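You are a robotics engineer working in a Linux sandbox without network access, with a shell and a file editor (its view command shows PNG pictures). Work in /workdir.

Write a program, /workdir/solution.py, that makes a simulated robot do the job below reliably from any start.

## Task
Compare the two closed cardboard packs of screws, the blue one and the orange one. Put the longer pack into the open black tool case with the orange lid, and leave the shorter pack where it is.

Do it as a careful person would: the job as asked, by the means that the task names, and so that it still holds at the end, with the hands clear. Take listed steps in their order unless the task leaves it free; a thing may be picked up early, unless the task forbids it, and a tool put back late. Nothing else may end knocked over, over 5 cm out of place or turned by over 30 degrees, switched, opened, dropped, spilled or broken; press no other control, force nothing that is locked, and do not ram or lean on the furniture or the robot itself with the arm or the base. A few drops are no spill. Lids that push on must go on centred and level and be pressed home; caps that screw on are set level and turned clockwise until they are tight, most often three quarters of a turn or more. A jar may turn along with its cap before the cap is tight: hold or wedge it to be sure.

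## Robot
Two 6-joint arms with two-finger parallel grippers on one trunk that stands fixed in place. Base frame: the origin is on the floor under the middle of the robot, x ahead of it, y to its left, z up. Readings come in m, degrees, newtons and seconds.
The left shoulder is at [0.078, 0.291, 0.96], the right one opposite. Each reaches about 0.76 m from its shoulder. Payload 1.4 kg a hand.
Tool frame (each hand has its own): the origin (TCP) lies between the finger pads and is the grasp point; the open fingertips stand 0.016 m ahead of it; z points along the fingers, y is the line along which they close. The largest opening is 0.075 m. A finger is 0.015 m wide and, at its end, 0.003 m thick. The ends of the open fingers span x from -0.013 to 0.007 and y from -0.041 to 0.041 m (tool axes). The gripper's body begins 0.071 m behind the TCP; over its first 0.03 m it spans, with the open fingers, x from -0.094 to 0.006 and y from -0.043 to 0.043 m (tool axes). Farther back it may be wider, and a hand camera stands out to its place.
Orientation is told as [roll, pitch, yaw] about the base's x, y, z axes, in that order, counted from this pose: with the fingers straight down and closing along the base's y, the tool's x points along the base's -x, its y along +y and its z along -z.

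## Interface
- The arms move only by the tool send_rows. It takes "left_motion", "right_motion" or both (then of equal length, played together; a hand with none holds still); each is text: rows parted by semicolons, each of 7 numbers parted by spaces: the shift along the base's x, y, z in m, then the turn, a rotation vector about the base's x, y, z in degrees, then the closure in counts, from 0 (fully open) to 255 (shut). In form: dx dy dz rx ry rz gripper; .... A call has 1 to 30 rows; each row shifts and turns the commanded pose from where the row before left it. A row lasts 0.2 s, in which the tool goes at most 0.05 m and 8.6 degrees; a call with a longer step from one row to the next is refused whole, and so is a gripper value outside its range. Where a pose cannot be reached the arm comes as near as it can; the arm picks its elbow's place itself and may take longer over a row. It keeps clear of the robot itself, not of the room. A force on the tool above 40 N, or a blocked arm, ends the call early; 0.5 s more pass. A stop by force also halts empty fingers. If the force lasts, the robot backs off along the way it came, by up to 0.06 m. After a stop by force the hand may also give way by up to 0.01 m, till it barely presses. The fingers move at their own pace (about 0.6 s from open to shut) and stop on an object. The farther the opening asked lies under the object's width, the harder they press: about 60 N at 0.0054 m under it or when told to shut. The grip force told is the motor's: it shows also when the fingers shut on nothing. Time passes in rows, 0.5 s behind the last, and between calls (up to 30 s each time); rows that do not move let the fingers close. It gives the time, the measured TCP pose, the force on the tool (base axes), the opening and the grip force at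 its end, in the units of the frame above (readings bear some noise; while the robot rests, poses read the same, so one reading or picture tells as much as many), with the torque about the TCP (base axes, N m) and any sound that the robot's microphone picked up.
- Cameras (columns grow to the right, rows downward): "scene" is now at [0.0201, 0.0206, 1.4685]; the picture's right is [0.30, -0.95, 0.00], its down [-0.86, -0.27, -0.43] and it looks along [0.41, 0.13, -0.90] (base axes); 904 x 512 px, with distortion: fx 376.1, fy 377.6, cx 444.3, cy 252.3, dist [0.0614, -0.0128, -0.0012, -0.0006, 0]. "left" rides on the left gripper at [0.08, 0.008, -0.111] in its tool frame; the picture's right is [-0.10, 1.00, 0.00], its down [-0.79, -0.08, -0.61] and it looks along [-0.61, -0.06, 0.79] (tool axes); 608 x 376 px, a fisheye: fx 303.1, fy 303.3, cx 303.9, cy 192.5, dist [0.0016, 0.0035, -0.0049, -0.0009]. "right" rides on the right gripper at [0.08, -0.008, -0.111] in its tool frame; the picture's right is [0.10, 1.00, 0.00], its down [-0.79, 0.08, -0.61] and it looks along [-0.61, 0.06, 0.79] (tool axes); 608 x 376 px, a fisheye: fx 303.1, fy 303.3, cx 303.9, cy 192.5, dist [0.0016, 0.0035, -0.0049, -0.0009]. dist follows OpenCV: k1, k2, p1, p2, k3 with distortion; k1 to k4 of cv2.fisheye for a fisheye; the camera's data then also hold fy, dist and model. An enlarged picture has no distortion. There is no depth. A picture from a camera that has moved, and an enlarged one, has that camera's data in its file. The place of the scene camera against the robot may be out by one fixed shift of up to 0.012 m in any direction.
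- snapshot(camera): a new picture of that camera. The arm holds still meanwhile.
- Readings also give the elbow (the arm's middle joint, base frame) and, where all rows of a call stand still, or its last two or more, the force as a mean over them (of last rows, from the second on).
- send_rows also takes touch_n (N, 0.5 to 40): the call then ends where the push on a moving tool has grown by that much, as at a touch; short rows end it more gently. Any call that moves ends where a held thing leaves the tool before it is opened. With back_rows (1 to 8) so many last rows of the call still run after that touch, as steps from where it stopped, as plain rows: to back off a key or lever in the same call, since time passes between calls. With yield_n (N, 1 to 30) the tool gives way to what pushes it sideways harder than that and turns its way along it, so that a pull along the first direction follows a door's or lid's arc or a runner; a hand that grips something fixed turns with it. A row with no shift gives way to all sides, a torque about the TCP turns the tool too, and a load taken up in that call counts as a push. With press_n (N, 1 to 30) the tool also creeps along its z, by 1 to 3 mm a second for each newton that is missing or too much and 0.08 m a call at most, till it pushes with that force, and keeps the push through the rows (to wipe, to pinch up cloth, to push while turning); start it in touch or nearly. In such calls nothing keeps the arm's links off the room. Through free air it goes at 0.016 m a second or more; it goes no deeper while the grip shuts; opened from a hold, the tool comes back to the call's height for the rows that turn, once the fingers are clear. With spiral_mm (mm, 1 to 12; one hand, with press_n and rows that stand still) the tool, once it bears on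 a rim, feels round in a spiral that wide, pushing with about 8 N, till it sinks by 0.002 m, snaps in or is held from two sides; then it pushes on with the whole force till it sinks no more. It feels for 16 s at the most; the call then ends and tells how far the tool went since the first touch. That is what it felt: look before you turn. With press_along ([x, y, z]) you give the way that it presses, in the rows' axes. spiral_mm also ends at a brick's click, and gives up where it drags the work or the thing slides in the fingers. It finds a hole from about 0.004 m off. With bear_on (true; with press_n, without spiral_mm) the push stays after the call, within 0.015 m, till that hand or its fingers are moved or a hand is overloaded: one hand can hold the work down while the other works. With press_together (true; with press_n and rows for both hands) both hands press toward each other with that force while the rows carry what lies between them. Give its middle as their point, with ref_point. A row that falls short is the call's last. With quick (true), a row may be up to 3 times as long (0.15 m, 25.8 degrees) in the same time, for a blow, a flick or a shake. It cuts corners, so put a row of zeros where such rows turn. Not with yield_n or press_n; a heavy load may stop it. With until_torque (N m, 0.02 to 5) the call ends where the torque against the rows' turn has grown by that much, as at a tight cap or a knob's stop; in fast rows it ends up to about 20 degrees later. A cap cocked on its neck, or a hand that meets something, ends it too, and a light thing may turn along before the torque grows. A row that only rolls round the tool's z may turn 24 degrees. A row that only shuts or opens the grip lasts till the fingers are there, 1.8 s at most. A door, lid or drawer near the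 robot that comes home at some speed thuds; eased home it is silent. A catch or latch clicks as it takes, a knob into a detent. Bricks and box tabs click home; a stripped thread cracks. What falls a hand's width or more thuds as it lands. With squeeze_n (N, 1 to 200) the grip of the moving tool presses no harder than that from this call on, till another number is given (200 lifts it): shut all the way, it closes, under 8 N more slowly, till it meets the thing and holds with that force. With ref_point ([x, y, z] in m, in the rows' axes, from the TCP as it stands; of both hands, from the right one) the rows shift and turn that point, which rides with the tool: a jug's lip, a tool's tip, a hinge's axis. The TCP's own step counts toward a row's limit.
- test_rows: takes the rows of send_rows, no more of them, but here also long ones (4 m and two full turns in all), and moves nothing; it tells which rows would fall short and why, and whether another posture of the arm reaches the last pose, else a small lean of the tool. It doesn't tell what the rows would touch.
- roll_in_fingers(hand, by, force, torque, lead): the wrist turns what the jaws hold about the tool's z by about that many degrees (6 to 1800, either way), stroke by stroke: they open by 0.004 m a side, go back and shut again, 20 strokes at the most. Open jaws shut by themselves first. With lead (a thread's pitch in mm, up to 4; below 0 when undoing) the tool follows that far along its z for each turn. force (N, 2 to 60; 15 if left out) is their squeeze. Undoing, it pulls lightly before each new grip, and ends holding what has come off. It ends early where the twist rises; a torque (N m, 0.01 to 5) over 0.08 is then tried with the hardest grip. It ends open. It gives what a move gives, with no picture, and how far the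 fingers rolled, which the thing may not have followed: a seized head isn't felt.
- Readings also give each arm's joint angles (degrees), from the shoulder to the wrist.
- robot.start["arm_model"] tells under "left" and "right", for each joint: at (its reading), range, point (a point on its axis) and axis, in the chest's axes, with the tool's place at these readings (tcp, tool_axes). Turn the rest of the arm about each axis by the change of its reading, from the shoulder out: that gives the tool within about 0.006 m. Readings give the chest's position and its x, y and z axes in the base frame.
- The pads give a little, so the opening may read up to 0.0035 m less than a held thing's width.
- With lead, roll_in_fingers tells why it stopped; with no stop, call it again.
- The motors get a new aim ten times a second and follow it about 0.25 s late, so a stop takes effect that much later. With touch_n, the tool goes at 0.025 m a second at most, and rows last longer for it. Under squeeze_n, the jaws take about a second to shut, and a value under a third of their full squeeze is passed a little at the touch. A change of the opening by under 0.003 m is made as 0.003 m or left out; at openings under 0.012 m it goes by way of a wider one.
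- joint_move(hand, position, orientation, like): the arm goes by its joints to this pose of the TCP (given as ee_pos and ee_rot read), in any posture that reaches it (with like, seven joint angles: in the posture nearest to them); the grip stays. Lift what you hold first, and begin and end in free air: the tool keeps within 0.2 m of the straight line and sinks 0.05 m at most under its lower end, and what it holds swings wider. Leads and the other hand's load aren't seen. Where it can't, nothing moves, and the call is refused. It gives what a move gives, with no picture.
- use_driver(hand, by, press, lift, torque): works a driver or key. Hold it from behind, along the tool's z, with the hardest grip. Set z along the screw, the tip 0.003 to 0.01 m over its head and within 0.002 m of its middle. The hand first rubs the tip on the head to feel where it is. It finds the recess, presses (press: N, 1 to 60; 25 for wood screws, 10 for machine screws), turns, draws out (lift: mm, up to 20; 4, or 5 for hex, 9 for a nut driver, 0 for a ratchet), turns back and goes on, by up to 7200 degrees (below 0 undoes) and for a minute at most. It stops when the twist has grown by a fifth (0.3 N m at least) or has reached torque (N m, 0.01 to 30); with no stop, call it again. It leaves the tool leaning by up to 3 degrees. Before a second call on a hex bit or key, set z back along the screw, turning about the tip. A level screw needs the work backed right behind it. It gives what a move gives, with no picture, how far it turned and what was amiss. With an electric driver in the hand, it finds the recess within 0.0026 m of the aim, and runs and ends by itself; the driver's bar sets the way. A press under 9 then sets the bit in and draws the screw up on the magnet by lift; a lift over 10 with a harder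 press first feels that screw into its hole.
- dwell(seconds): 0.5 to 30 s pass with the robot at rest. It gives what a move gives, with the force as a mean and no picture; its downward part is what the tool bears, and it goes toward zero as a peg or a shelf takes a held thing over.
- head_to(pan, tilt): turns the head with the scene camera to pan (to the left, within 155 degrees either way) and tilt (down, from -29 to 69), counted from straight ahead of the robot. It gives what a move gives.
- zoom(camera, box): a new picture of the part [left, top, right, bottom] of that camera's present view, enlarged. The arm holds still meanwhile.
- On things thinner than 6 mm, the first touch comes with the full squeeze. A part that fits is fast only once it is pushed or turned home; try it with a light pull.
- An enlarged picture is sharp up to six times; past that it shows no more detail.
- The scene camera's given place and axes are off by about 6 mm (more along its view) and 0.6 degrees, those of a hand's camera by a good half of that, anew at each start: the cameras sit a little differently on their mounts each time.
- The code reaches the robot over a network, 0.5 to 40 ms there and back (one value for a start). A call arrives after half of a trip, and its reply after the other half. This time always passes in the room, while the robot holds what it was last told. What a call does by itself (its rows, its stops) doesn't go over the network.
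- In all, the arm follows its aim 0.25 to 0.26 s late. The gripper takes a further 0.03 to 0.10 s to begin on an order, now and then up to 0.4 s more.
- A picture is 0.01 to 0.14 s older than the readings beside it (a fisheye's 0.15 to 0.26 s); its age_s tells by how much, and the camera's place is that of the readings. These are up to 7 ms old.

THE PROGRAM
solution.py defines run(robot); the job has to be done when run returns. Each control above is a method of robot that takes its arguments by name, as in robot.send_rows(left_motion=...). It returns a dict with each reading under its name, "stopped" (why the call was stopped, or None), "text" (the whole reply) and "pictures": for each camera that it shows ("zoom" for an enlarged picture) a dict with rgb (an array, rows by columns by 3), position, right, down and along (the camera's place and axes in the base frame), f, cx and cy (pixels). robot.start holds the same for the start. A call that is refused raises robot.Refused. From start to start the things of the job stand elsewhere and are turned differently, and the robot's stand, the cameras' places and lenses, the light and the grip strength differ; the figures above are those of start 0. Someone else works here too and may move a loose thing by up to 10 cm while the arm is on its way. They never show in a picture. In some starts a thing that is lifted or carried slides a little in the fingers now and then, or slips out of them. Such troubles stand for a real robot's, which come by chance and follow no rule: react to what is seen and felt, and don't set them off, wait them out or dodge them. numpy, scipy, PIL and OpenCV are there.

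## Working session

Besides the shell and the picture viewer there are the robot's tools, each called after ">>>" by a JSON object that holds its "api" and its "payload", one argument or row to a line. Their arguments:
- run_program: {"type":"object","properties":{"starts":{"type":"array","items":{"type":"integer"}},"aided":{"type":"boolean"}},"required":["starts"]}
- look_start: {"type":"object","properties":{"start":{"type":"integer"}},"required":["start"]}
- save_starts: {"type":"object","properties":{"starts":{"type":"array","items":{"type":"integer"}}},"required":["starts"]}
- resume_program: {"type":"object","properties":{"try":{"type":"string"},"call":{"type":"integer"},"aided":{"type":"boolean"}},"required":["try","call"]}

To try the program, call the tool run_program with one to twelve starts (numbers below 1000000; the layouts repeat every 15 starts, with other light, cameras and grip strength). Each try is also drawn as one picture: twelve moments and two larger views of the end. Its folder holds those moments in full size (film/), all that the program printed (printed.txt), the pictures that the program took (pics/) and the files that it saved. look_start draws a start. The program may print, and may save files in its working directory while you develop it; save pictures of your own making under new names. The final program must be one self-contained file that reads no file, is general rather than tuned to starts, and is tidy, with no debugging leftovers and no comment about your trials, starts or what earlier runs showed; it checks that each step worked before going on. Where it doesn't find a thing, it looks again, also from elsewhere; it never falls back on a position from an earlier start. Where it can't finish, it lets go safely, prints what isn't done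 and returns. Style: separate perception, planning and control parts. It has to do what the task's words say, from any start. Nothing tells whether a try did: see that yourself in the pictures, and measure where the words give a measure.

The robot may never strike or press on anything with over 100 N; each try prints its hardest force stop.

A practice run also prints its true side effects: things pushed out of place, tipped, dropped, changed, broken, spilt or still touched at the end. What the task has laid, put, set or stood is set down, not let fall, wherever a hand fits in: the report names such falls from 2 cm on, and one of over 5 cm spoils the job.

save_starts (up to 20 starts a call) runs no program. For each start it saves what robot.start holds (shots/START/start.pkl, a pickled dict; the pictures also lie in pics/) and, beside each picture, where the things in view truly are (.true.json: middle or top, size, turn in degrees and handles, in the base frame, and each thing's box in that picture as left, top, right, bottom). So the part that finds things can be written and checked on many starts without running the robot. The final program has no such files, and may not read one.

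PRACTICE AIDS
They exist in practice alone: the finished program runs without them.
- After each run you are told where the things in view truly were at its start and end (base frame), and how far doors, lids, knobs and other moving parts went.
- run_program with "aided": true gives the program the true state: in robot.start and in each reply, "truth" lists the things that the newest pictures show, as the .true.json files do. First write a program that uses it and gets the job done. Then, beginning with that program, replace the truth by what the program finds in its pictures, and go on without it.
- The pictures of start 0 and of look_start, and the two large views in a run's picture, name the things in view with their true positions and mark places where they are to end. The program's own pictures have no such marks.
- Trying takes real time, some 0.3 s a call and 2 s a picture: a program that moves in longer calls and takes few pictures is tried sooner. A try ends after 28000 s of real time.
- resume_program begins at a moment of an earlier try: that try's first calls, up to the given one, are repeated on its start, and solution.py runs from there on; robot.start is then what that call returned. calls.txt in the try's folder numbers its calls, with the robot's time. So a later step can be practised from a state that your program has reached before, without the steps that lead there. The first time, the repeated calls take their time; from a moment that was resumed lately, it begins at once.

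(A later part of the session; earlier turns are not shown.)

```bash
cd /workdir; ls -la . parts dev; wc -l parts/* dev/*.py; cat parts/10_geometry.py parts/20_kinematics.py
```

```text
.:
total 52
drwxr-xr-x  8 agent agent 4096 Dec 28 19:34 .
drwxr-xr-x 22 root  root  4096 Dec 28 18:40 ..
drwxr-xr-x  2 agent agent 4096 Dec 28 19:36 dev
-rw-r--r--  1 agent agent 1901 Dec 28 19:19 k0.py
drwxr-xr-x  2 agent agent 4096 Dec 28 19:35 parts
drwxr-xr-x  2 agent agent 4096 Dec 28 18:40 pics
drwxr-xr-x 22 agent agent 4096 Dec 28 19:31 runs
drwxr-xr-x 22 agent agent 4096 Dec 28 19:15 shots
-rw-r--r--  1 agent agent  559 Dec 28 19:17 show.py
-rw-r--r--  1 agent agent 8913 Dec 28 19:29 solution.py
drwxr-xr-x  3 agent agent 4096 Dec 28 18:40 start0

dev:
total 64
drwxr-xr-x 2 agent agent 4096 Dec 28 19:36 .
drwxr-xr-x 8 agent agent 4096 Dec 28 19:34 ..
-rw-r--r-- 1 agent agent  950 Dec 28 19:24 camlib.py
-rw-r--r-- 1 agent agent  640 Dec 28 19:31 data.py
-rw-r--r-- 1 agent agent 1439 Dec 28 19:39 dbg.py
-rw-r--r-- 1 agent agent 1640 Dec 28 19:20 explore1.py
-rw-r--r-- 1 agent agent 2038 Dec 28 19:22 explore2.py
-rw-r--r-- 1 agent agent 1015 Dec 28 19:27 explore3.py
-rw-r--r-- 1 agent agent 4416 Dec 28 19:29 explore4.py
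-rw-r--r-- 1 agent agent 3314 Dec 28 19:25 feas.py
-rw-r--r-- 1 agent agent 2321 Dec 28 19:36 fingers.py
-rw-r--r-- 1 agent agent 1211 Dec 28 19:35 handerr.py
-rw-r--r-- 1 agent agent 1836 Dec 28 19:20 kin.py
-rw-r--r-- 1 agent agent  157 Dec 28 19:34 p0.py
-rw-r--r-- 1 agent agent  653 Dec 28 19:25 truth.py

parts:
total 44
drwxr-xr-x 2 agent agent  4096 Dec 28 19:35 .
drwxr-xr-x 8 agent agent  4096 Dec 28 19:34 ..
-rw-r--r-- 1 agent agent  4959 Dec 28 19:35 10_geometry.py
-rw-r--r-- 1 agent agent  2318 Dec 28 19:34 20_kinematics.py
-rw-r--r-- 1 agent agent 23500 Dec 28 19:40 30_perception.py
  151 parts/10_geometry.py
   51 parts/20_kinematics.py
  457 parts/30_perception.py
   20 dev/camlib.py
   13 dev/data.py
   25 dev/dbg.py
   27 dev/explore1.py
   40 dev/explore2.py
   16 dev/explore3.py
   78 dev/explore4.py
   61 dev/feas.py
   47 dev/fingers.py
   25 dev/handerr.py
   33 dev/kin.py
    3 dev/p0.py
   13 dev/truth.py
 1060 total
"""Put the longer of two screw packs into the open tool case.

Parts: geometry, perception, planning, control, and the job that ties them together.
Lengths are in metres, joint angles in degrees and all other angles in radians.
"""
import itertools
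from dataclasses import dataclass, replace

import cv2
import numpy as np
from scipy.optimize import differential_evolution
from scipy.spatial.transform import Rotation

# ======================================================================================
# Geometry
# ======================================================================================

UP = np.array([0.0, 0.0, 1.0])
FINGERS_DOWN = np.diag([-1.0, 1.0, -1.0])
SIGNS = np.array(list(itertools.product((-1.0, 1.0), repeat=3)))


def turn(axis, angle):
    """Rotation matrices about a coordinate axis, for one angle or an array of them."""
    angle = np.asarray(angle, float)
    i, j = (axis + 1) % 3, (axis + 2) % 3
    m = np.zeros(angle.shape + (3, 3))
    m[..., axis, axis] = 1.0
    m[..., i, i] = m[..., j, j] = np.cos(angle)
    m[..., j, i] = np.sin(angle)
    m[..., i, j] = -np.sin(angle)
    return m


def transposed(m):
    return np.swapaxes(m, -1, -2)


def angle_between(a, b):
    return Rotation.from_matrix(a @ transposed(b)).magnitude()


@dataclass(frozen=True)
class Pose:
    """A rigid transform, or an array of them."""
    p: np.ndarray
    R: np.ndarray

    def __matmul__(self, other):
        return Pose(self.p + (self.R @ other.p[..., None])[..., 0], self.R @ other.R)

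    def __getitem__(self, index):
        return Pose(self.p[index], self.R[index])

    def inverse(self):
        back = transposed(self.R)
        return Pose(-(back @ self.p[..., None])[..., 0], back)

    def apply(self, points):
        return self.p[..., None, :] + points @ transposed(self.R)

    def shifted(self, by):
        return Pose(self.p + by, self.R)

    def nudged(self, shift, rotvec):
        """Shifted, and turned about its own origin, both in the base's axes."""
        return Pose(self.p + shift, Rotation.from_rotvec(rotvec).as_matrix() @ self.R)


def offset(x, y, z):
    return Pose(np.array([x, y, z], float), np.eye(3))


def level_pose(position, yaw):
    return Pose(np.asarray(position, float), turn(2, yaw))


@dataclass(frozen=True)
class Box:
    pose: Pose
    half: np.ndarray

    @property
    def centre(self):
        return self.pose.p

    def corners(self):
        return self.pose.apply(SIGNS * self.half)

    def local(self, points):
        return (points - self.pose.p) @ self.pose.R

    def distance(self, points):
        """Signed distance of points from the surface."""
        d = np.abs(self.local(points)) - self.half
        return np.linalg.norm(np.maximum(d, 0.0), axis=-1) + np.minimum(d.max(-1), 0.0)

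    def hides(self, eye, points):
        """Which points the box hides from the eye."""
        start = self.local(eye)
        ray = self.local(points) - start + 1e-12
        a, b = (-self.half - start) / ray, (self.half - start) / ray
        enter, leave = np.minimum(a, b).max(-1), np.maximum(a, b).min(-1)
        return (enter < leave) & (enter < 1.0) & (leave > 0.0)

    def grown(self, by):
        return Box(self.pose, self.half + by)


def block(frame, low, high):
    """The box between two corners given in a frame."""
    low, high = np.array(low, float), np.array(high, float)
    return Box(frame @ offset(*(low + high) / 2), (high - low) / 2)


@dataclass(frozen=True)
class Case:
    """The tool case. Its frame lies under the middle of the body, with y toward the hinge."""
    pose: Pose

    HALF_X, HALF_Y, HEIGHT, WALL = 0.2, 0.11, 0.13, 0.008
    LID_THICKNESS, LID_ANGLE = 0.043, np.radians(100.0)

    @property
    def table_z(self):
        return self.pose.p[2]

    def body(self):
        return block(self.pose, (-self.HALF_X, -self.HALF_Y, 0), (self.HALF_X, self.HALF_Y, self.HEIGHT))

    def hollow(self):
        x, y = self.HALF_X - self.WALL, self.HALF_Y - self.WALL
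        return block(self.pose, (-x, -y, self.WALL), (x, y, self.HEIGHT))

    def lid(self):
        hinge = self.pose @ Pose(np.array([0, self.HALF_Y - 0.001, self.HEIGHT + 0.001]), turn(0, -self.LID_ANGLE))
        return block(hinge, (-self.HALF_X, -2 * self.HALF_Y, 0), (self.HALF_X, 0, self.LID_THICKNESS))

    def fittings(self):
        """The two open catches and the handle on the front."""
        y = -self.HALF_Y
        return [block(self.pose, (x - 0.022, y - 0.08, 0.072), (x + 0.022, y, 0.106)) for x in (-0.128, 0.128)] + [
            block(self.pose, (-0.07, y - 0.05, 0.055), (0.07, y, 0.095))]

    def solids(self):
        x, y, z, t = self.HALF_X, self.HALF_Y, self.HEIGHT, self.WALL
        walls = [((-x, -y, 0), (t - x, y, z)), ((x - t, -y, 0), (x, y, z)),
                 ((-x, -y, 0), (x, t - y, z)), ((-x, y - t, 0), (x, y, z))]
        return [block(self.pose, *wall) for wall in walls] + [self.lid()] + self.fittings()


# --------------------------------------------------------------------------------------
# The arms. Joints, from the shoulder out: swing, shoulder, elbow, wrist pitch, wrist yaw, roll.

SIDE = {"left": 1.0, "right": -1.0}
OTHER = {"left": "right", "right": "left"}
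JOINT_LOW = np.array([-75.0, -40.0, 14.0, -88.0, 2.0, -118.0])
JOINT_HIGH = np.array([75.0, 118.0, 175.0, 88.0, 178.0, 118.0])
SHOULDER_OUT, UPPER_ARM, WRIST = 0.02, 0.264, 0.074
FOREARM = np.array([-0.06, 0.0, 0.245])
HAND = np.array([0.044, 0.0, 0.1663])
FULL_OPENING = 0.075


def arm_base(hand):
    return np.array([0.06, 0.3 * SIDE[hand], 0.96])


def links(hand, joints):
    """The frames of upper arm, forearm, wrist and tool."""
    q, side = np.radians(joints), SIDE[hand]
    swing = turn(2, -side * q[..., 0])
    upper = Pose(arm_base(hand) + SHOULDER_OUT * swing[..., 0], swing @ turn(1, q[..., 1]))
    fore = upper @ Pose(UPPER_ARM * UP, turn(1, q[..., 2]))
    wrist = fore @ Pose(FOREARM, turn(1, q[..., 3]))
    roll = wrist @ Pose(WRIST * UP, turn(0, side * (np.pi / 2 - q[..., 4])) @ turn(2, -side * q[..., 5]))
    return upper, fore, wrist, roll @ offset(*HAND)


def tool_pose(hand, joints):
    return links(hand, joints)[3]


def solve_joints(hand, tool):
    """The joints for tool poses, and by how much the arm could stretch farther (below 0: out of reach)."""
    side = SIDE[hand]
    point = tool.p - tool.R @ HAND - arm_base(hand)
    swing = np.arctan2(point[..., 1], point[..., 0])
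    m = turn(2, -swing) @ tool.R
    pitch = np.arctan2(m[..., 0, 2], m[..., 2, 2]) % (2 * np.pi)
    yaw = np.arcsin(np.clip(-m[..., 1, 2], -1.0, 1.0))
    roll = np.arctan2(m[..., 1, 0], m[..., 1, 1])
    out = np.hypot(point[..., 0], point[..., 1]) - SHOULDER_OUT - WRIST * np.sin(pitch)
    up = point[..., 2] - WRIST * np.cos(pitch)
    span, fore = np.hypot(out, up), np.linalg.norm(FOREARM)
    bend = np.arccos(np.clip((span ** 2 - UPPER_ARM ** 2 - fore ** 2) / (2 * UPPER_ARM * fore), -1.0, 1.0))
    shoulder = np.arctan2(out, up) - np.arctan2(fore * np.sin(bend), UPPER_ARM + fore * np.cos(bend))
    elbow = bend + np.arctan2(-FOREARM[0], FOREARM[2])
    q = [-side * swing, shoulder, elbow, pitch - shoulder - elbow, np.pi / 2 - side * yaw, -side * roll]
    return np.degrees(np.stack(q, -1)), UPPER_ARM + fore - span
```

```bash
cd /workdir; cat parts/30_perception.py
```

```text
# ======================================================================================
# Perception
# ======================================================================================

# Weights on the logarithms of red, green and blue that tell a thing from its surroundings.
REDNESS = np.array([1.0, -1.0, 0.0])
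DARKNESS = np.array([-0.25, -0.35, -0.4])
DARK_LEVEL = 12.0


# The open fingers' outline as a hand's camera sees it: the rear edge, the outer edge and the tip (tool frame).
FINGER_LINES = (((-0.006, 0.0375, 0.0174), (-0.0338, 0.0375, -0.022), 14),
                ((0.005, 0.0411, 0.0174), (0.006, 0.0428, 0.0), 6),
                ((0.006, 0.0428, 0.0), (0.006, 0.0484, -0.02), 6),
                ((0.006, 0.0484, -0.02), (0.006, 0.0571, -0.04), 6),
                ((0.005, 0.0375, 0.0174), (0.005, 0.0411, 0.0174), 3))

# A rough idea of a pack, only to begin the search with: its half sizes and its top's height over the table.
PACK_GUESS, PACK_TOP_GUESS = np.array([0.046, 0.03, 0.027]), 0.07


class View:
    """A picture with its camera."""

    def __init__(self, picture):
        self.rgb = picture["rgb"]
        self.camera = Pose(np.array(picture["position"], float), Rotation.from_matrix(
            np.column_stack([picture["right"], picture["down"], picture["along"]])).as_matrix())
        self.focal = np.array([picture["f"], picture.get("fy", picture["f"])], float)
        self.middle = np.array([picture["cx"], picture["cy"]], float)
        self.fisheye = picture.get("model") == "fisheye"
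        self.dist = np.array(picture.get("dist", np.zeros(5)), float)
        self.height, self.width = self.rgb.shape[:2]
        levels = self.rgb.astype(np.float32)
        self.log = np.log(cv2.GaussianBlur(levels, (0, 0), 0.9) + DARK_LEVEL)
        smooth = np.log(cv2.GaussianBlur(levels, (0, 0), 1.3) + 3.0)
        self.red, self.blue = smooth[..., 0] - smooth[..., 1], smooth[..., 2] - smooth[..., 1]
        self.usable = np.zeros((self.height, self.width), np.uint8)
        self.usable[2:-2, 2:-2] = 1
        if self.fisheye:
            rows, columns = np.indices(self.usable.shape)
            self.usable[np.hypot(columns - self.middle[0], rows - self.middle[1]) > 0.52 * self.width] = 0

    @property
    def eye(self):
        return self.camera.p

    def ignore_hand(self, tool, opening):
        """Leaves out the part of a hand's picture that the hand itself fills."""
        tip = [(0.006, 0.0, 0.018), (-0.007, 0.0, 0.018), (0.006, 0.004, 0.018)]
        root = [(0.006, 0.0, -0.07), (-0.065, 0.0, -0.07), (-0.046, 0.0, -0.04),
                (0.006, 0.021, -0.04), (0.006, 0.027, -0.052), (0.006, 0.027, -0.07)]
        parts = [(np.array(tip + root) + [0, opening / 2, 0]) * [1, side, 1] for side in (-1, 1)]
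        parts.append(block(offset(0, 0, 0), (-0.094, -0.045, -0.11), (0.006, 0.045, -0.052)).corners())
        for part in parts:
            self.usable[widened(self.silhouette(tool.apply(part)), 5)] = 0

    def ignore_balls(self, centres, radii):
        for centre, pixel, radius in zip(centres, self.project(centres), radii):
            size = (radius + 0.025) / self.pixel_size(centre)
            cv2.circle(self.usable, tuple(int(c) for c in np.clip(pixel, -5000, 5000)), int(1.15 * size), 0, -1)

    def project(self, points):
        x, y, z = np.moveaxis((points - self.camera.p) @ self.camera.R, -1, 0)
        k = self.dist
        if self.fisheye:
            r = np.hypot(x, y) + 1e-12
            t = np.minimum(np.arctan2(r, z), 1.5)
            scale = t * (1 + k[0] * t ** 2 + k[1] * t ** 4 + k[2] * t ** 6 + k[3] * t ** 8) / r
            a, b = x * scale, y * scale
        else:
            a, b = x / np.maximum(z, 1e-3), y / np.maximum(z, 1e-3)
            r2 = np.minimum(a * a + b * b, 3.0)
            scale = 1 + k[0] * r2 + k[1] * r2 ** 2 + k[4] * r2 ** 3
            a, b = (a * scale + 2 * k[2] * a * b + k[3] * (r2 + 2 * a * a),
                    b * scale + k[2] * (r2 + 2 * b * b) + 2 * k[3] * a * b)
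        return np.stack([a, b], -1) * self.focal + self.middle

    def rays(self, pixels):
        plain = ((np.asarray(pixels, float) - self.middle) / self.focal).reshape(-1, 1, 2)
        undistort = cv2.fisheye.undistortPoints if self.fisheye else cv2.undistortPoints
        flat = undistort(plain, np.eye(3), self.dist).reshape(-1, 2)
        rays = np.column_stack([flat, np.ones(len(flat))]) @ self.camera.R.T
        return rays / np.linalg.norm(rays, axis=1, keepdims=True)

    def at_height(self, pixels, z):
        """Where the pixels' rays come down to a height."""
        rays = self.rays(pixels)
        return self.eye + rays * ((z - self.eye[2]) / np.minimum(rays[:, 2], -0.02))[:, None]

    def outline(self, points):
        """The outline in the picture of the points' convex hull."""
        if self.fisheye:
            points = np.linspace(points[:, None], points[None], 7).reshape(-1, 3)
        return cv2.convexHull(np.clip(self.project(points), -3000, 3000).astype(np.float32))[:, 0]

    def silhouette(self, points):
        mask = np.zeros((self.height, self.width), np.uint8)
        return cv2.fillConvexPoly(mask, np.round(self.outline(points) * 8).astype(np.int32), 1, shift=3)

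    def sample(self, image, pixels, interpolation=cv2.INTER_LINEAR):
        flat = pixels.reshape(pixels.shape[0], -1, 2).astype(np.float32)
        values = cv2.remap(image, flat, None, interpolation)
        return values.reshape(pixels.shape[:-1] + image.shape[2:])

    def shows(self, points):
        return self.sample(self.usable, self.project(points), cv2.INTER_NEAREST) > 0

    def pixel_size(self, point):
        return np.linalg.norm(point - self.eye) / self.focal[0]


def widened(mask, pixels):
    return cv2.dilate(mask.astype(np.uint8), np.ones((2 * pixels + 1, 2 * pixels + 1), np.uint8)) > 0


def blobs(mask, least):
    """The pixels (column, row) of each connected patch of a mask, the largest first."""
    mask = cv2.morphologyEx(mask.astype(np.uint8), cv2.MORPH_OPEN, np.ones((3, 3), np.uint8))
    _, labels, stats, _ = cv2.connectedComponentsWithStats(mask)
    order = [i for i in 1 + np.argsort(-stats[1:, cv2.CC_STAT_AREA]) if stats[i, cv2.CC_STAT_AREA] >= least]
    return [np.argwhere(labels == i)[:, ::-1] for i in order]


def camera_offset(view, tool):
    """How far a hand's camera sits from its given place (tool axes), told by where it sees the open fingers."""
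    points, along = [], []
    for (a, b, count), side in itertools.product(FINGER_LINES, (-1, 1)):
        a, b = np.array(a) * [1, side, 1], np.array(b) * [1, side, 1]
        points.append(a + np.outer((np.arange(count) + 0.5) / count, b - a))
        along.append(np.tile(b - a, (count, 1)))
    points, along = np.vstack(points), np.vstack(along)
    tangent = view.project(tool.apply(points + 0.01 * along)) - view.project(tool.apply(points))
    tangent /= np.linalg.norm(tangent, axis=1, keepdims=True)
    across, down = cv2.Sobel(view.log, cv2.CV_32F, 1, 0), cv2.Sobel(view.log, cv2.CV_32F, 0, 1)
    grid = np.array(list(itertools.product(range(-5, 6), repeat=3)), float)
    best = np.zeros(3)
    for step in (0.0018, 0.0004):
        shifts = best + step * grid
        pixels = view.project(tool.apply(points - shifts[:, None]))
        contrast = view.sample(across, pixels) * tangent[:, 1:] - view.sample(down, pixels) * tangent[:, :1]
        best = shifts[np.argmax(np.sqrt(np.linalg.norm(contrast, axis=-1)).mean(1))]
    return best


def edge_marks(view, box, outline_only):
    """Points along the box's edges that face the camera: places (in halves of the box), the edges' directions
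    and the directions that lead away from the box."""
    eye = box.local(view.eye)
    spacing = 6 * view.pixel_size(box.centre)
    places, along, away = [np.zeros((0, 3))], [np.zeros((0, 3))], [np.zeros((0, 3))]
    for k, (si, sj) in itertools.product(range(3), itertools.product((-1, 1), repeat=2)):
        i, j = (k + 1) % 3, (k + 2) % 3
        facing = int(si * eye[i] > box.half[i]) + int(sj * eye[j] > box.half[j])
        if facing == 0 or (facing == 2 and outline_only):
            continue
        count = int(np.clip(2 * box.half[k] / spacing, 4, 30))
        corner = si * np.eye(3)[i] + sj * np.eye(3)[j]
        places.append(corner + np.outer(np.linspace(-0.9, 0.9, count), np.eye(3)[k]))
        along.append(np.tile(np.eye(3)[k], (count, 1)))
        away.append(np.tile(corner, (count, 1)))
    return np.vstack(places), np.vstack(along) @ box.pose.R.T, np.vstack(away) @ box.pose.R.T


def match_edges(view, box, feature, occluders, reach):
    """Looks across the box's edges for the picture's edges, up to reach pixels away.

    With a feature, only the outline is sought, as a drop in that feature; without one, any edge in colour.
    Gives the marks' places on the box, the pixels found, the normals in the picture and the edges' strengths.
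    """
    places, along, away = edge_marks(view, box, outline_only=feature is not None)
    points = box.pose.apply(places * box.half)
    keep = view.shows(points) if len(points) else np.zeros(0, bool)
    for occluder in occluders:
        keep &= ~occluder.hides(view.eye, points)
    places, points, along, away = places[keep], points[keep], along[keep], away[keep]
    if len(points) == 0:
        return places, np.zeros((0, 2)), np.zeros((0, 2)), np.zeros(0)
    pixels = view.project(points)
    tangent = view.project(points + 1e-3 * along) - pixels
    tangent /= np.linalg.norm(tangent, axis=1, keepdims=True) + 1e-9
    normal = tangent[:, ::-1] * [1, -1]
    normal *= np.sign(((view.project(points + 1e-3 * away) - pixels) * normal).sum(1, keepdims=True) + 1e-12)
    steps = np.arange(-np.ceil(reach) - 2, np.ceil(reach) + 3)
    grid = (pixels[:, None, None] + steps[None, :, None, None] * normal[:, None, None]
            + np.arange(-3, 4)[None, None, :, None] * tangent[:, None, None])
    profile = view.sample(view.log, grid).mean(2)
    valid = view.sample(view.usable, grid[:, :, 3], cv2.INTER_NEAREST) > 0
    change = profile[:, :-2] - profile[:, 2:]
    if feature is None:
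        grey = change.mean(-1, keepdims=True)
        strength = np.sqrt(0.5 * grey[..., 0] ** 2 + 2.0 * ((change - grey) ** 2).sum(-1))
    else:
        strength = change @ feature
    before, here, after = strength[:, :-2], strength[:, 1:-1], strength[:, 2:]
    peaks = np.where((here >= before) & (here > after) & valid[:, 2:-2], np.maximum(here, 0.0), 0.0)
    best = np.argmax(peaks * np.exp(-(steps[2:-2] / reach) ** 2), axis=1)
    rows = np.arange(len(best))
    a, b, c = before[rows, best], here[rows, best], after[rows, best]
    shift = steps[2:-2][best] + np.clip(0.5 * (a - c) / np.minimum(a - 2 * b + c, -1e-6), -0.5, 0.5)
    return places, pixels + shift[:, None] * normal, normal, peaks[rows, best]


def fit_edges(view, shape, spread, reaches, occluders=(), start=None):
    """Fits a model of boxes to the picture's edges.

    shape(x) gives the model as (box, feature) pairs; spread tells how far from zero each part of x may be expected.
    Gives x and the share of the visible edges that the picture bears out.
    """
    spread = np.asarray(spread, float)
    x = np.zeros(len(spread)) if start is None else np.array(start, float)
    support = 0.0
    for reach in reaches:
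        parts = shape(x)
        matches = [match_edges(view, box, feature, [b.grown(-0.002) for b, _ in parts if b is not box]
                               + list(occluders), reach) for box, feature in parts]
        found, normal, strength = (np.concatenate([m[i] for m in matches]) for i in (1, 2, 3))
        if len(strength) < 12:
            return x, 0.0

        def misses(values):
            points = [box.pose.apply(m[0] * box.half) for (box, _), m in zip(shape(values), matches)]
            return ((view.project(np.vstack(points)) - found) * normal).sum(1)

        miss = misses(x)
        slopes = np.column_stack([(misses(x + d) - miss) / 0.01 for d in np.diag(0.01 * spread)])
        trust = np.clip((strength - 0.02) / 0.15, 0.0, 1.0)
        scale, step = max(0.3 * reach, 0.6), np.zeros(len(x))
        for _ in range(6):
            weight = trust / (1 + ((miss + slopes @ step) / scale) ** 2) ** 2 / (3 * scale) ** 2
            step = np.linalg.solve(slopes.T @ (slopes * weight[:, None]) + np.eye(len(x)),
                                   -slopes.T @ (weight * miss) - x / spread)
        x = x + step * spread
        support = float(np.mean((strength > 0.05) & (np.abs(misses(x)) < 1.5)))
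    return x, support


def narrowing(first, last=3.0):
    """Search distances in pixels, from coarse to fine."""
    return list(np.geomspace(max(first, last), last, 7)) + [last]


def overlap(outline, other):
    shared, _ = cv2.intersectConvexConvex(outline, other)
    return shared / (cv2.contourArea(outline) + cv2.contourArea(other) - shared + 1e-9)


def case_parts(case):
    return [(case.body(), DARKNESS), (case.lid(), REDNESS)]


def refit_case(view, case, spread=0.03, height_spread=0.03, occluders=()):
    """The case's pose from its edges, near a guess, and the share of its edges that bear it out."""
    def moved(x):
        return Case(case.pose.nudged(x[:3], x[3] * UP))

    x, support = fit_edges(view, lambda x: case_parts(moved(x)), [spread, spread, height_spread, 3 * spread],
                           narrowing(0.8 * spread / view.pixel_size(case.body().centre)),
                           case.fittings() + list(occluders))
    return moved(x), support


def find_case(view):
    """Finds the case by its orange lid: tries every heading, then fits the likeliest ones."""
    orange = (view.red > 0.58) & (view.blue < -0.22) & (view.usable > 0)
    patches = blobs(cv2.morphologyEx(orange.astype(np.uint8), cv2.MORPH_CLOSE, np.ones((5, 5), np.uint8)), 150)
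    if not patches:
        return None
    lid = max(patches, key=lambda p: (view.red[p[:, 1], p[:, 0]] - 0.58).sum())
    hull = cv2.convexHull(lid.astype(np.float32))[:, 0]
    ray = view.rays(lid.mean(0))[0]
    brightness = view.log.mean(-1)
    guesses = []
    for yaw in np.radians(np.arange(0, 360, 5)):
        lid_offset, distance = Case(level_pose(np.zeros(3), yaw)).lid().centre, 1.0
        for _ in range(4):
            case = Case(level_pose(view.eye + distance * ray - lid_offset, yaw))
            outline = view.outline(case.lid().corners())
            distance *= np.sqrt(cv2.contourArea(outline) / cv2.contourArea(hull))
        body = (view.silhouette(case.body().corners()) > 0) & ~orange
        if body.any():
            guesses.append((overlap(outline, hull) - 0.25 * brightness[body].mean(), case))
    guesses.sort(key=lambda guess: -guess[0])
    fits = [refit_case(view, case, 0.05, 0.06) for _, case in guesses[:4]]
    case, support = max(fits, key=lambda fit: fit[1], default=(None, 0.0))
    return case if support > 0.5 else None


def upright(box):
    """The same box with its z as near upward as can be and its x along the longer of the other sides."""
    z = int(np.argmax(np.abs(box.pose.R[2])))
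    x, y = sorted({0, 1, 2} - {z}, key=lambda k: -box.half[k])
    up, ahead = box.pose.R[:, z] * np.sign(box.pose.R[2, z]), box.pose.R[:, x]
    return Box(Pose(box.centre, np.column_stack([ahead, np.cross(up, ahead), up])), box.half[[x, y, z]])


def paint(view, colour):
    """The pixels that have a pack's printed colour."""
    if colour == "blue":
        return (view.red < -0.32) & (view.blue > 0.0) & (view.blue < 0.42)
    return (view.red > 0.35) & (view.red < 0.8) & (view.blue < -0.3)


def free_pixels(view, boxes):
    """The usable pixels that show none of these boxes."""
    free = view.usable > 0
    for box in boxes:
        free &= view.silhouette(box.grown(0.008).corners()) == 0
    return free


def refit_pack(view, pack, shift, lean, yaw, size=1e-5, occluders=(), reach=0.012):
    """A pack's box from its edges, near a guess. The spreads tell how far each may differ from the guess."""
    def moved(x):
        return Box(pack.pose.nudged(x[:3] - x[8] * UP, x[3:6]), pack.half + x[6:])

    spread = np.concatenate([np.broadcast_to(shift, 3), [lean, lean, yaw], np.broadcast_to(size, 3)])
    x, support = fit_edges(view, lambda x: [(moved(x), None)], spread,
                           narrowing(reach / view.pixel_size(pack.centre), 2.5), occluders)
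    return moved(x), support


def painted_tops(view, colour, height, lid):
    """Middle, heading and sides of each patch that could be a pack's printed top at about this height."""
    tops = []
    for patch in blobs(paint(view, colour) & free_pixels(view, [lid]), 30)[:8]:
        middle, sides, angle = cv2.minAreaRect(view.at_height(patch, height)[:, :2].astype(np.float32))
        if 0.05 < max(sides) < 0.17 and 0.03 < min(sides) < 0.11:
            yaw = np.radians(angle if sides[0] > sides[1] else angle + 90)
            tops.append((np.array([*middle, height]), yaw, max(sides), min(sides)))
    return tops


def measure_pack(view, colour, case):
    """Finds a pack that lies with its printed top up and in full view, and measures it."""
    best, best_support = None, 0.6
    for middle, yaw, length, width in painted_tops(view, colour, case.table_z + PACK_TOP_GUESS, case.lid()):
        half = np.array([length / 2, *PACK_GUESS[1:]])
        for side in (0, -1, 1):
            # The colour runs a little way down the labelled side, so the top may lie off the patch's middle.
            guess = Box(level_pose(middle, yaw) @ offset(0, side * (width / 2 - half[1]), -half[2]), half)
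            pack, support = refit_pack(view, guess, (0.01, 0.01, 1e-4), 0.04 if view.fisheye else 1e-3, 0.15,
                                       (0.008, 0.0015, 0.002), [case.lid()], reach=0.006)
            if support > best_support and view.shows(pack.corners()[1::2]).all():
                best, best_support = pack, support
    return best


def card(view):
    """The pixels that have the colour of bare cardboard."""
    return (view.red > 0.1) & (view.red < 0.4) & (view.blue < -0.27) & (view.log.mean(-1) > np.log(35.0))


def pack_pixels(view, colour, others):
    """The pixels that could show this pack, whichever side is up."""
    return (paint(view, colour) | card(view)) & free_pixels(view, others)


def filled_share(view, mask, box):
    inside = (view.silhouette(box.corners()) > 0) & (view.usable > 0)
    return mask[inside].mean() if inside.sum() > 20 else 0.0


def locate_pack(view, colour, last, case, others, radius):
    """Finds a pack of known size within a radius of where it last was, on whichever side it lies now."""
    hiding = case.solids() + list(others)
    mask = pack_pixels(view, colour, [case.lid()] + list(others))

    def judged(guess, reach, lean):
        pack, support = refit_pack(view, guess, 0.012, lean, 0.2, occluders=hiding, reach=reach)
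        return support * min(1.0, filled_share(view, mask, pack) / 0.35), pack

    fits = [judged(last, 0.008, 0.04)]
    if fits[0][0] < 0.8:
        guesses = []
        for patch in blobs(mask, 0.0006 / view.pixel_size(last.centre) ** 2)[:12]:
            hull = cv2.convexHull(patch.astype(np.float32))[:, 0]
            for half in (np.sort(last.half)[::-1], np.roll(np.sort(last.half)[::-1], -1)):
                middle = view.at_height(hull.mean(0), case.table_z + 0.01 + half[2])[0]
                if np.linalg.norm(middle - last.centre) < radius:
                    boxes = [Box(level_pose(middle, yaw), half) for yaw in np.radians(np.arange(0, 180, 15))]
                    guesses += [(overlap(view.outline(box.corners()), hull), box) for box in boxes]
        guesses.sort(key=lambda guess: -guess[0])
        fits += [judged(box, 0.016, lean) for _, box in guesses[:6] for lean in (0.04, 0.25)]
        fits = [judged(pack, 0.006, 0.1) for _, pack in sorted(fits, key=lambda fit: -fit[0])[:3]]
    score, pack = max(fits, key=lambda fit: fit[0])
    return upright(pack) if score > 0.55 else None


def register(view, tool, case, packs, spread, occluders=()):
    """Brings a hand's picture and the known things into agreement.

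    The things may shift together, and the hand may be turned about its TCP, by about spread (metres, radians).
    Gives the common shift, the hand's turn, the case and the packs.
    """
    colours = list(packs)

    def things(x):
        return (Case(case.pose.nudged(x[:3] + x[6:9], x[9] * UP)),
                {c: Box(packs[c].pose.shifted(x[:3] + x[10 + 3 * i:13 + 3 * i]), packs[c].half)
                 for i, c in enumerate(colours)})

    def shape(x):
        seen = tool @ tool.nudged(np.zeros(3), x[3:6]).inverse()
        new_case, new_packs = things(x)
        return case_parts(Case(seen @ new_case.pose)) + [(Box(seen @ p.pose, p.half), None) for p in new_packs.values()]

    spreads = np.array([spread[0]] * 3 + [spread[1]] * 3 + [0.003] * 3 + [0.008] + [0.003] * 3 * len(colours))
    starts = [np.zeros(len(spreads))]
    for colour, pack in packs.items():
        top = pack.centre + pack.half[2] * UP
        for middle, *_ in painted_tops(view, colour, top[2], case.lid()):
            if np.linalg.norm(middle - top) < 4 * spread[0]:
                starts.append(np.concatenate([middle - top, np.zeros(len(spreads) - 3)]))
    reach = view.focal[0] * (spread[1] + spread[0] / 0.3)
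    fits = [fit_edges(view, shape, spreads, narrowing(share * reach), case.fittings() + list(occluders), start)
            for start in starts for share in (0.35, 0.8)]
    x, support = max(fits, key=lambda fit: fit[1] - 0.005 * np.sum((fit[0] / spreads) ** 2))
    return (x[:3], x[3:6], *things(x)) if support > 0.45 else None


def edge_support(view, parts, occluders=()):
    """How many of the parts' edge marks are in view, and the share of them that the picture bears out."""
    hits = []
    for box, feature in parts:
        others = [b.grown(-0.002) for b, _ in parts if b is not box] + list(occluders)
        places, found, normal, strength = match_edges(view, box, feature, others, 4.0)
        miss = ((view.project(box.pose.apply(places * box.half)) - found) * normal).sum(1)
        hits.extend((strength > 0.05) & (np.abs(miss) < 2.5))
    return len(hits), float(np.mean(hits)) if hits else 0.0


def held_pack(view, tool, pack):
    """Where a pack lies in the fingers: it can only slide between the pads and turn about their line."""
    def moved(x):
        return Box(pack.pose.nudged(tool.R @ x[:3], tool.R @ x[3:]), pack.half)

    spread = np.array([0.008, 0.002, 0.008, 0.02, 0.15, 0.02])
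    starts = [np.array([0, 0, sunk, 0, turned, 0]) for sunk in (0.0, 0.01) for turned in (0.0, -0.25, 0.25)]
    fits = [fit_edges(view, lambda x: [(moved(x), None)], spread, narrowing(20.0, 4.0), start=s) for s in starts]
    x, support = max(fits, key=lambda fit: fit[1] - 0.01 * np.sum((fit[0] / spread) ** 2))
    return moved(x) if support > 0.4 else None


def bare_table(view, table_z):
    """Gives a function that tells for points on the table's top whether the picture shows them bare."""
    tint = cv2.GaussianBlur(view.blue - view.red, (0, 0), 1.5)
    bluish = (tint > 0.08) & (view.red > -0.3) & (view.usable > 0) & (view.log.mean(-1) > np.log(38.0))
    mask = cv2.morphologyEx(bluish.astype(np.uint8), cv2.MORPH_CLOSE, np.ones((7, 7), np.uint8))

    def is_bare(xy):
        points = np.concatenate([xy, np.full(xy.shape[:-1] + (1,), table_z)], -1)
        return view.sample(mask, view.project(points), cv2.INTER_NEAREST) > 0

    return is_bare
```

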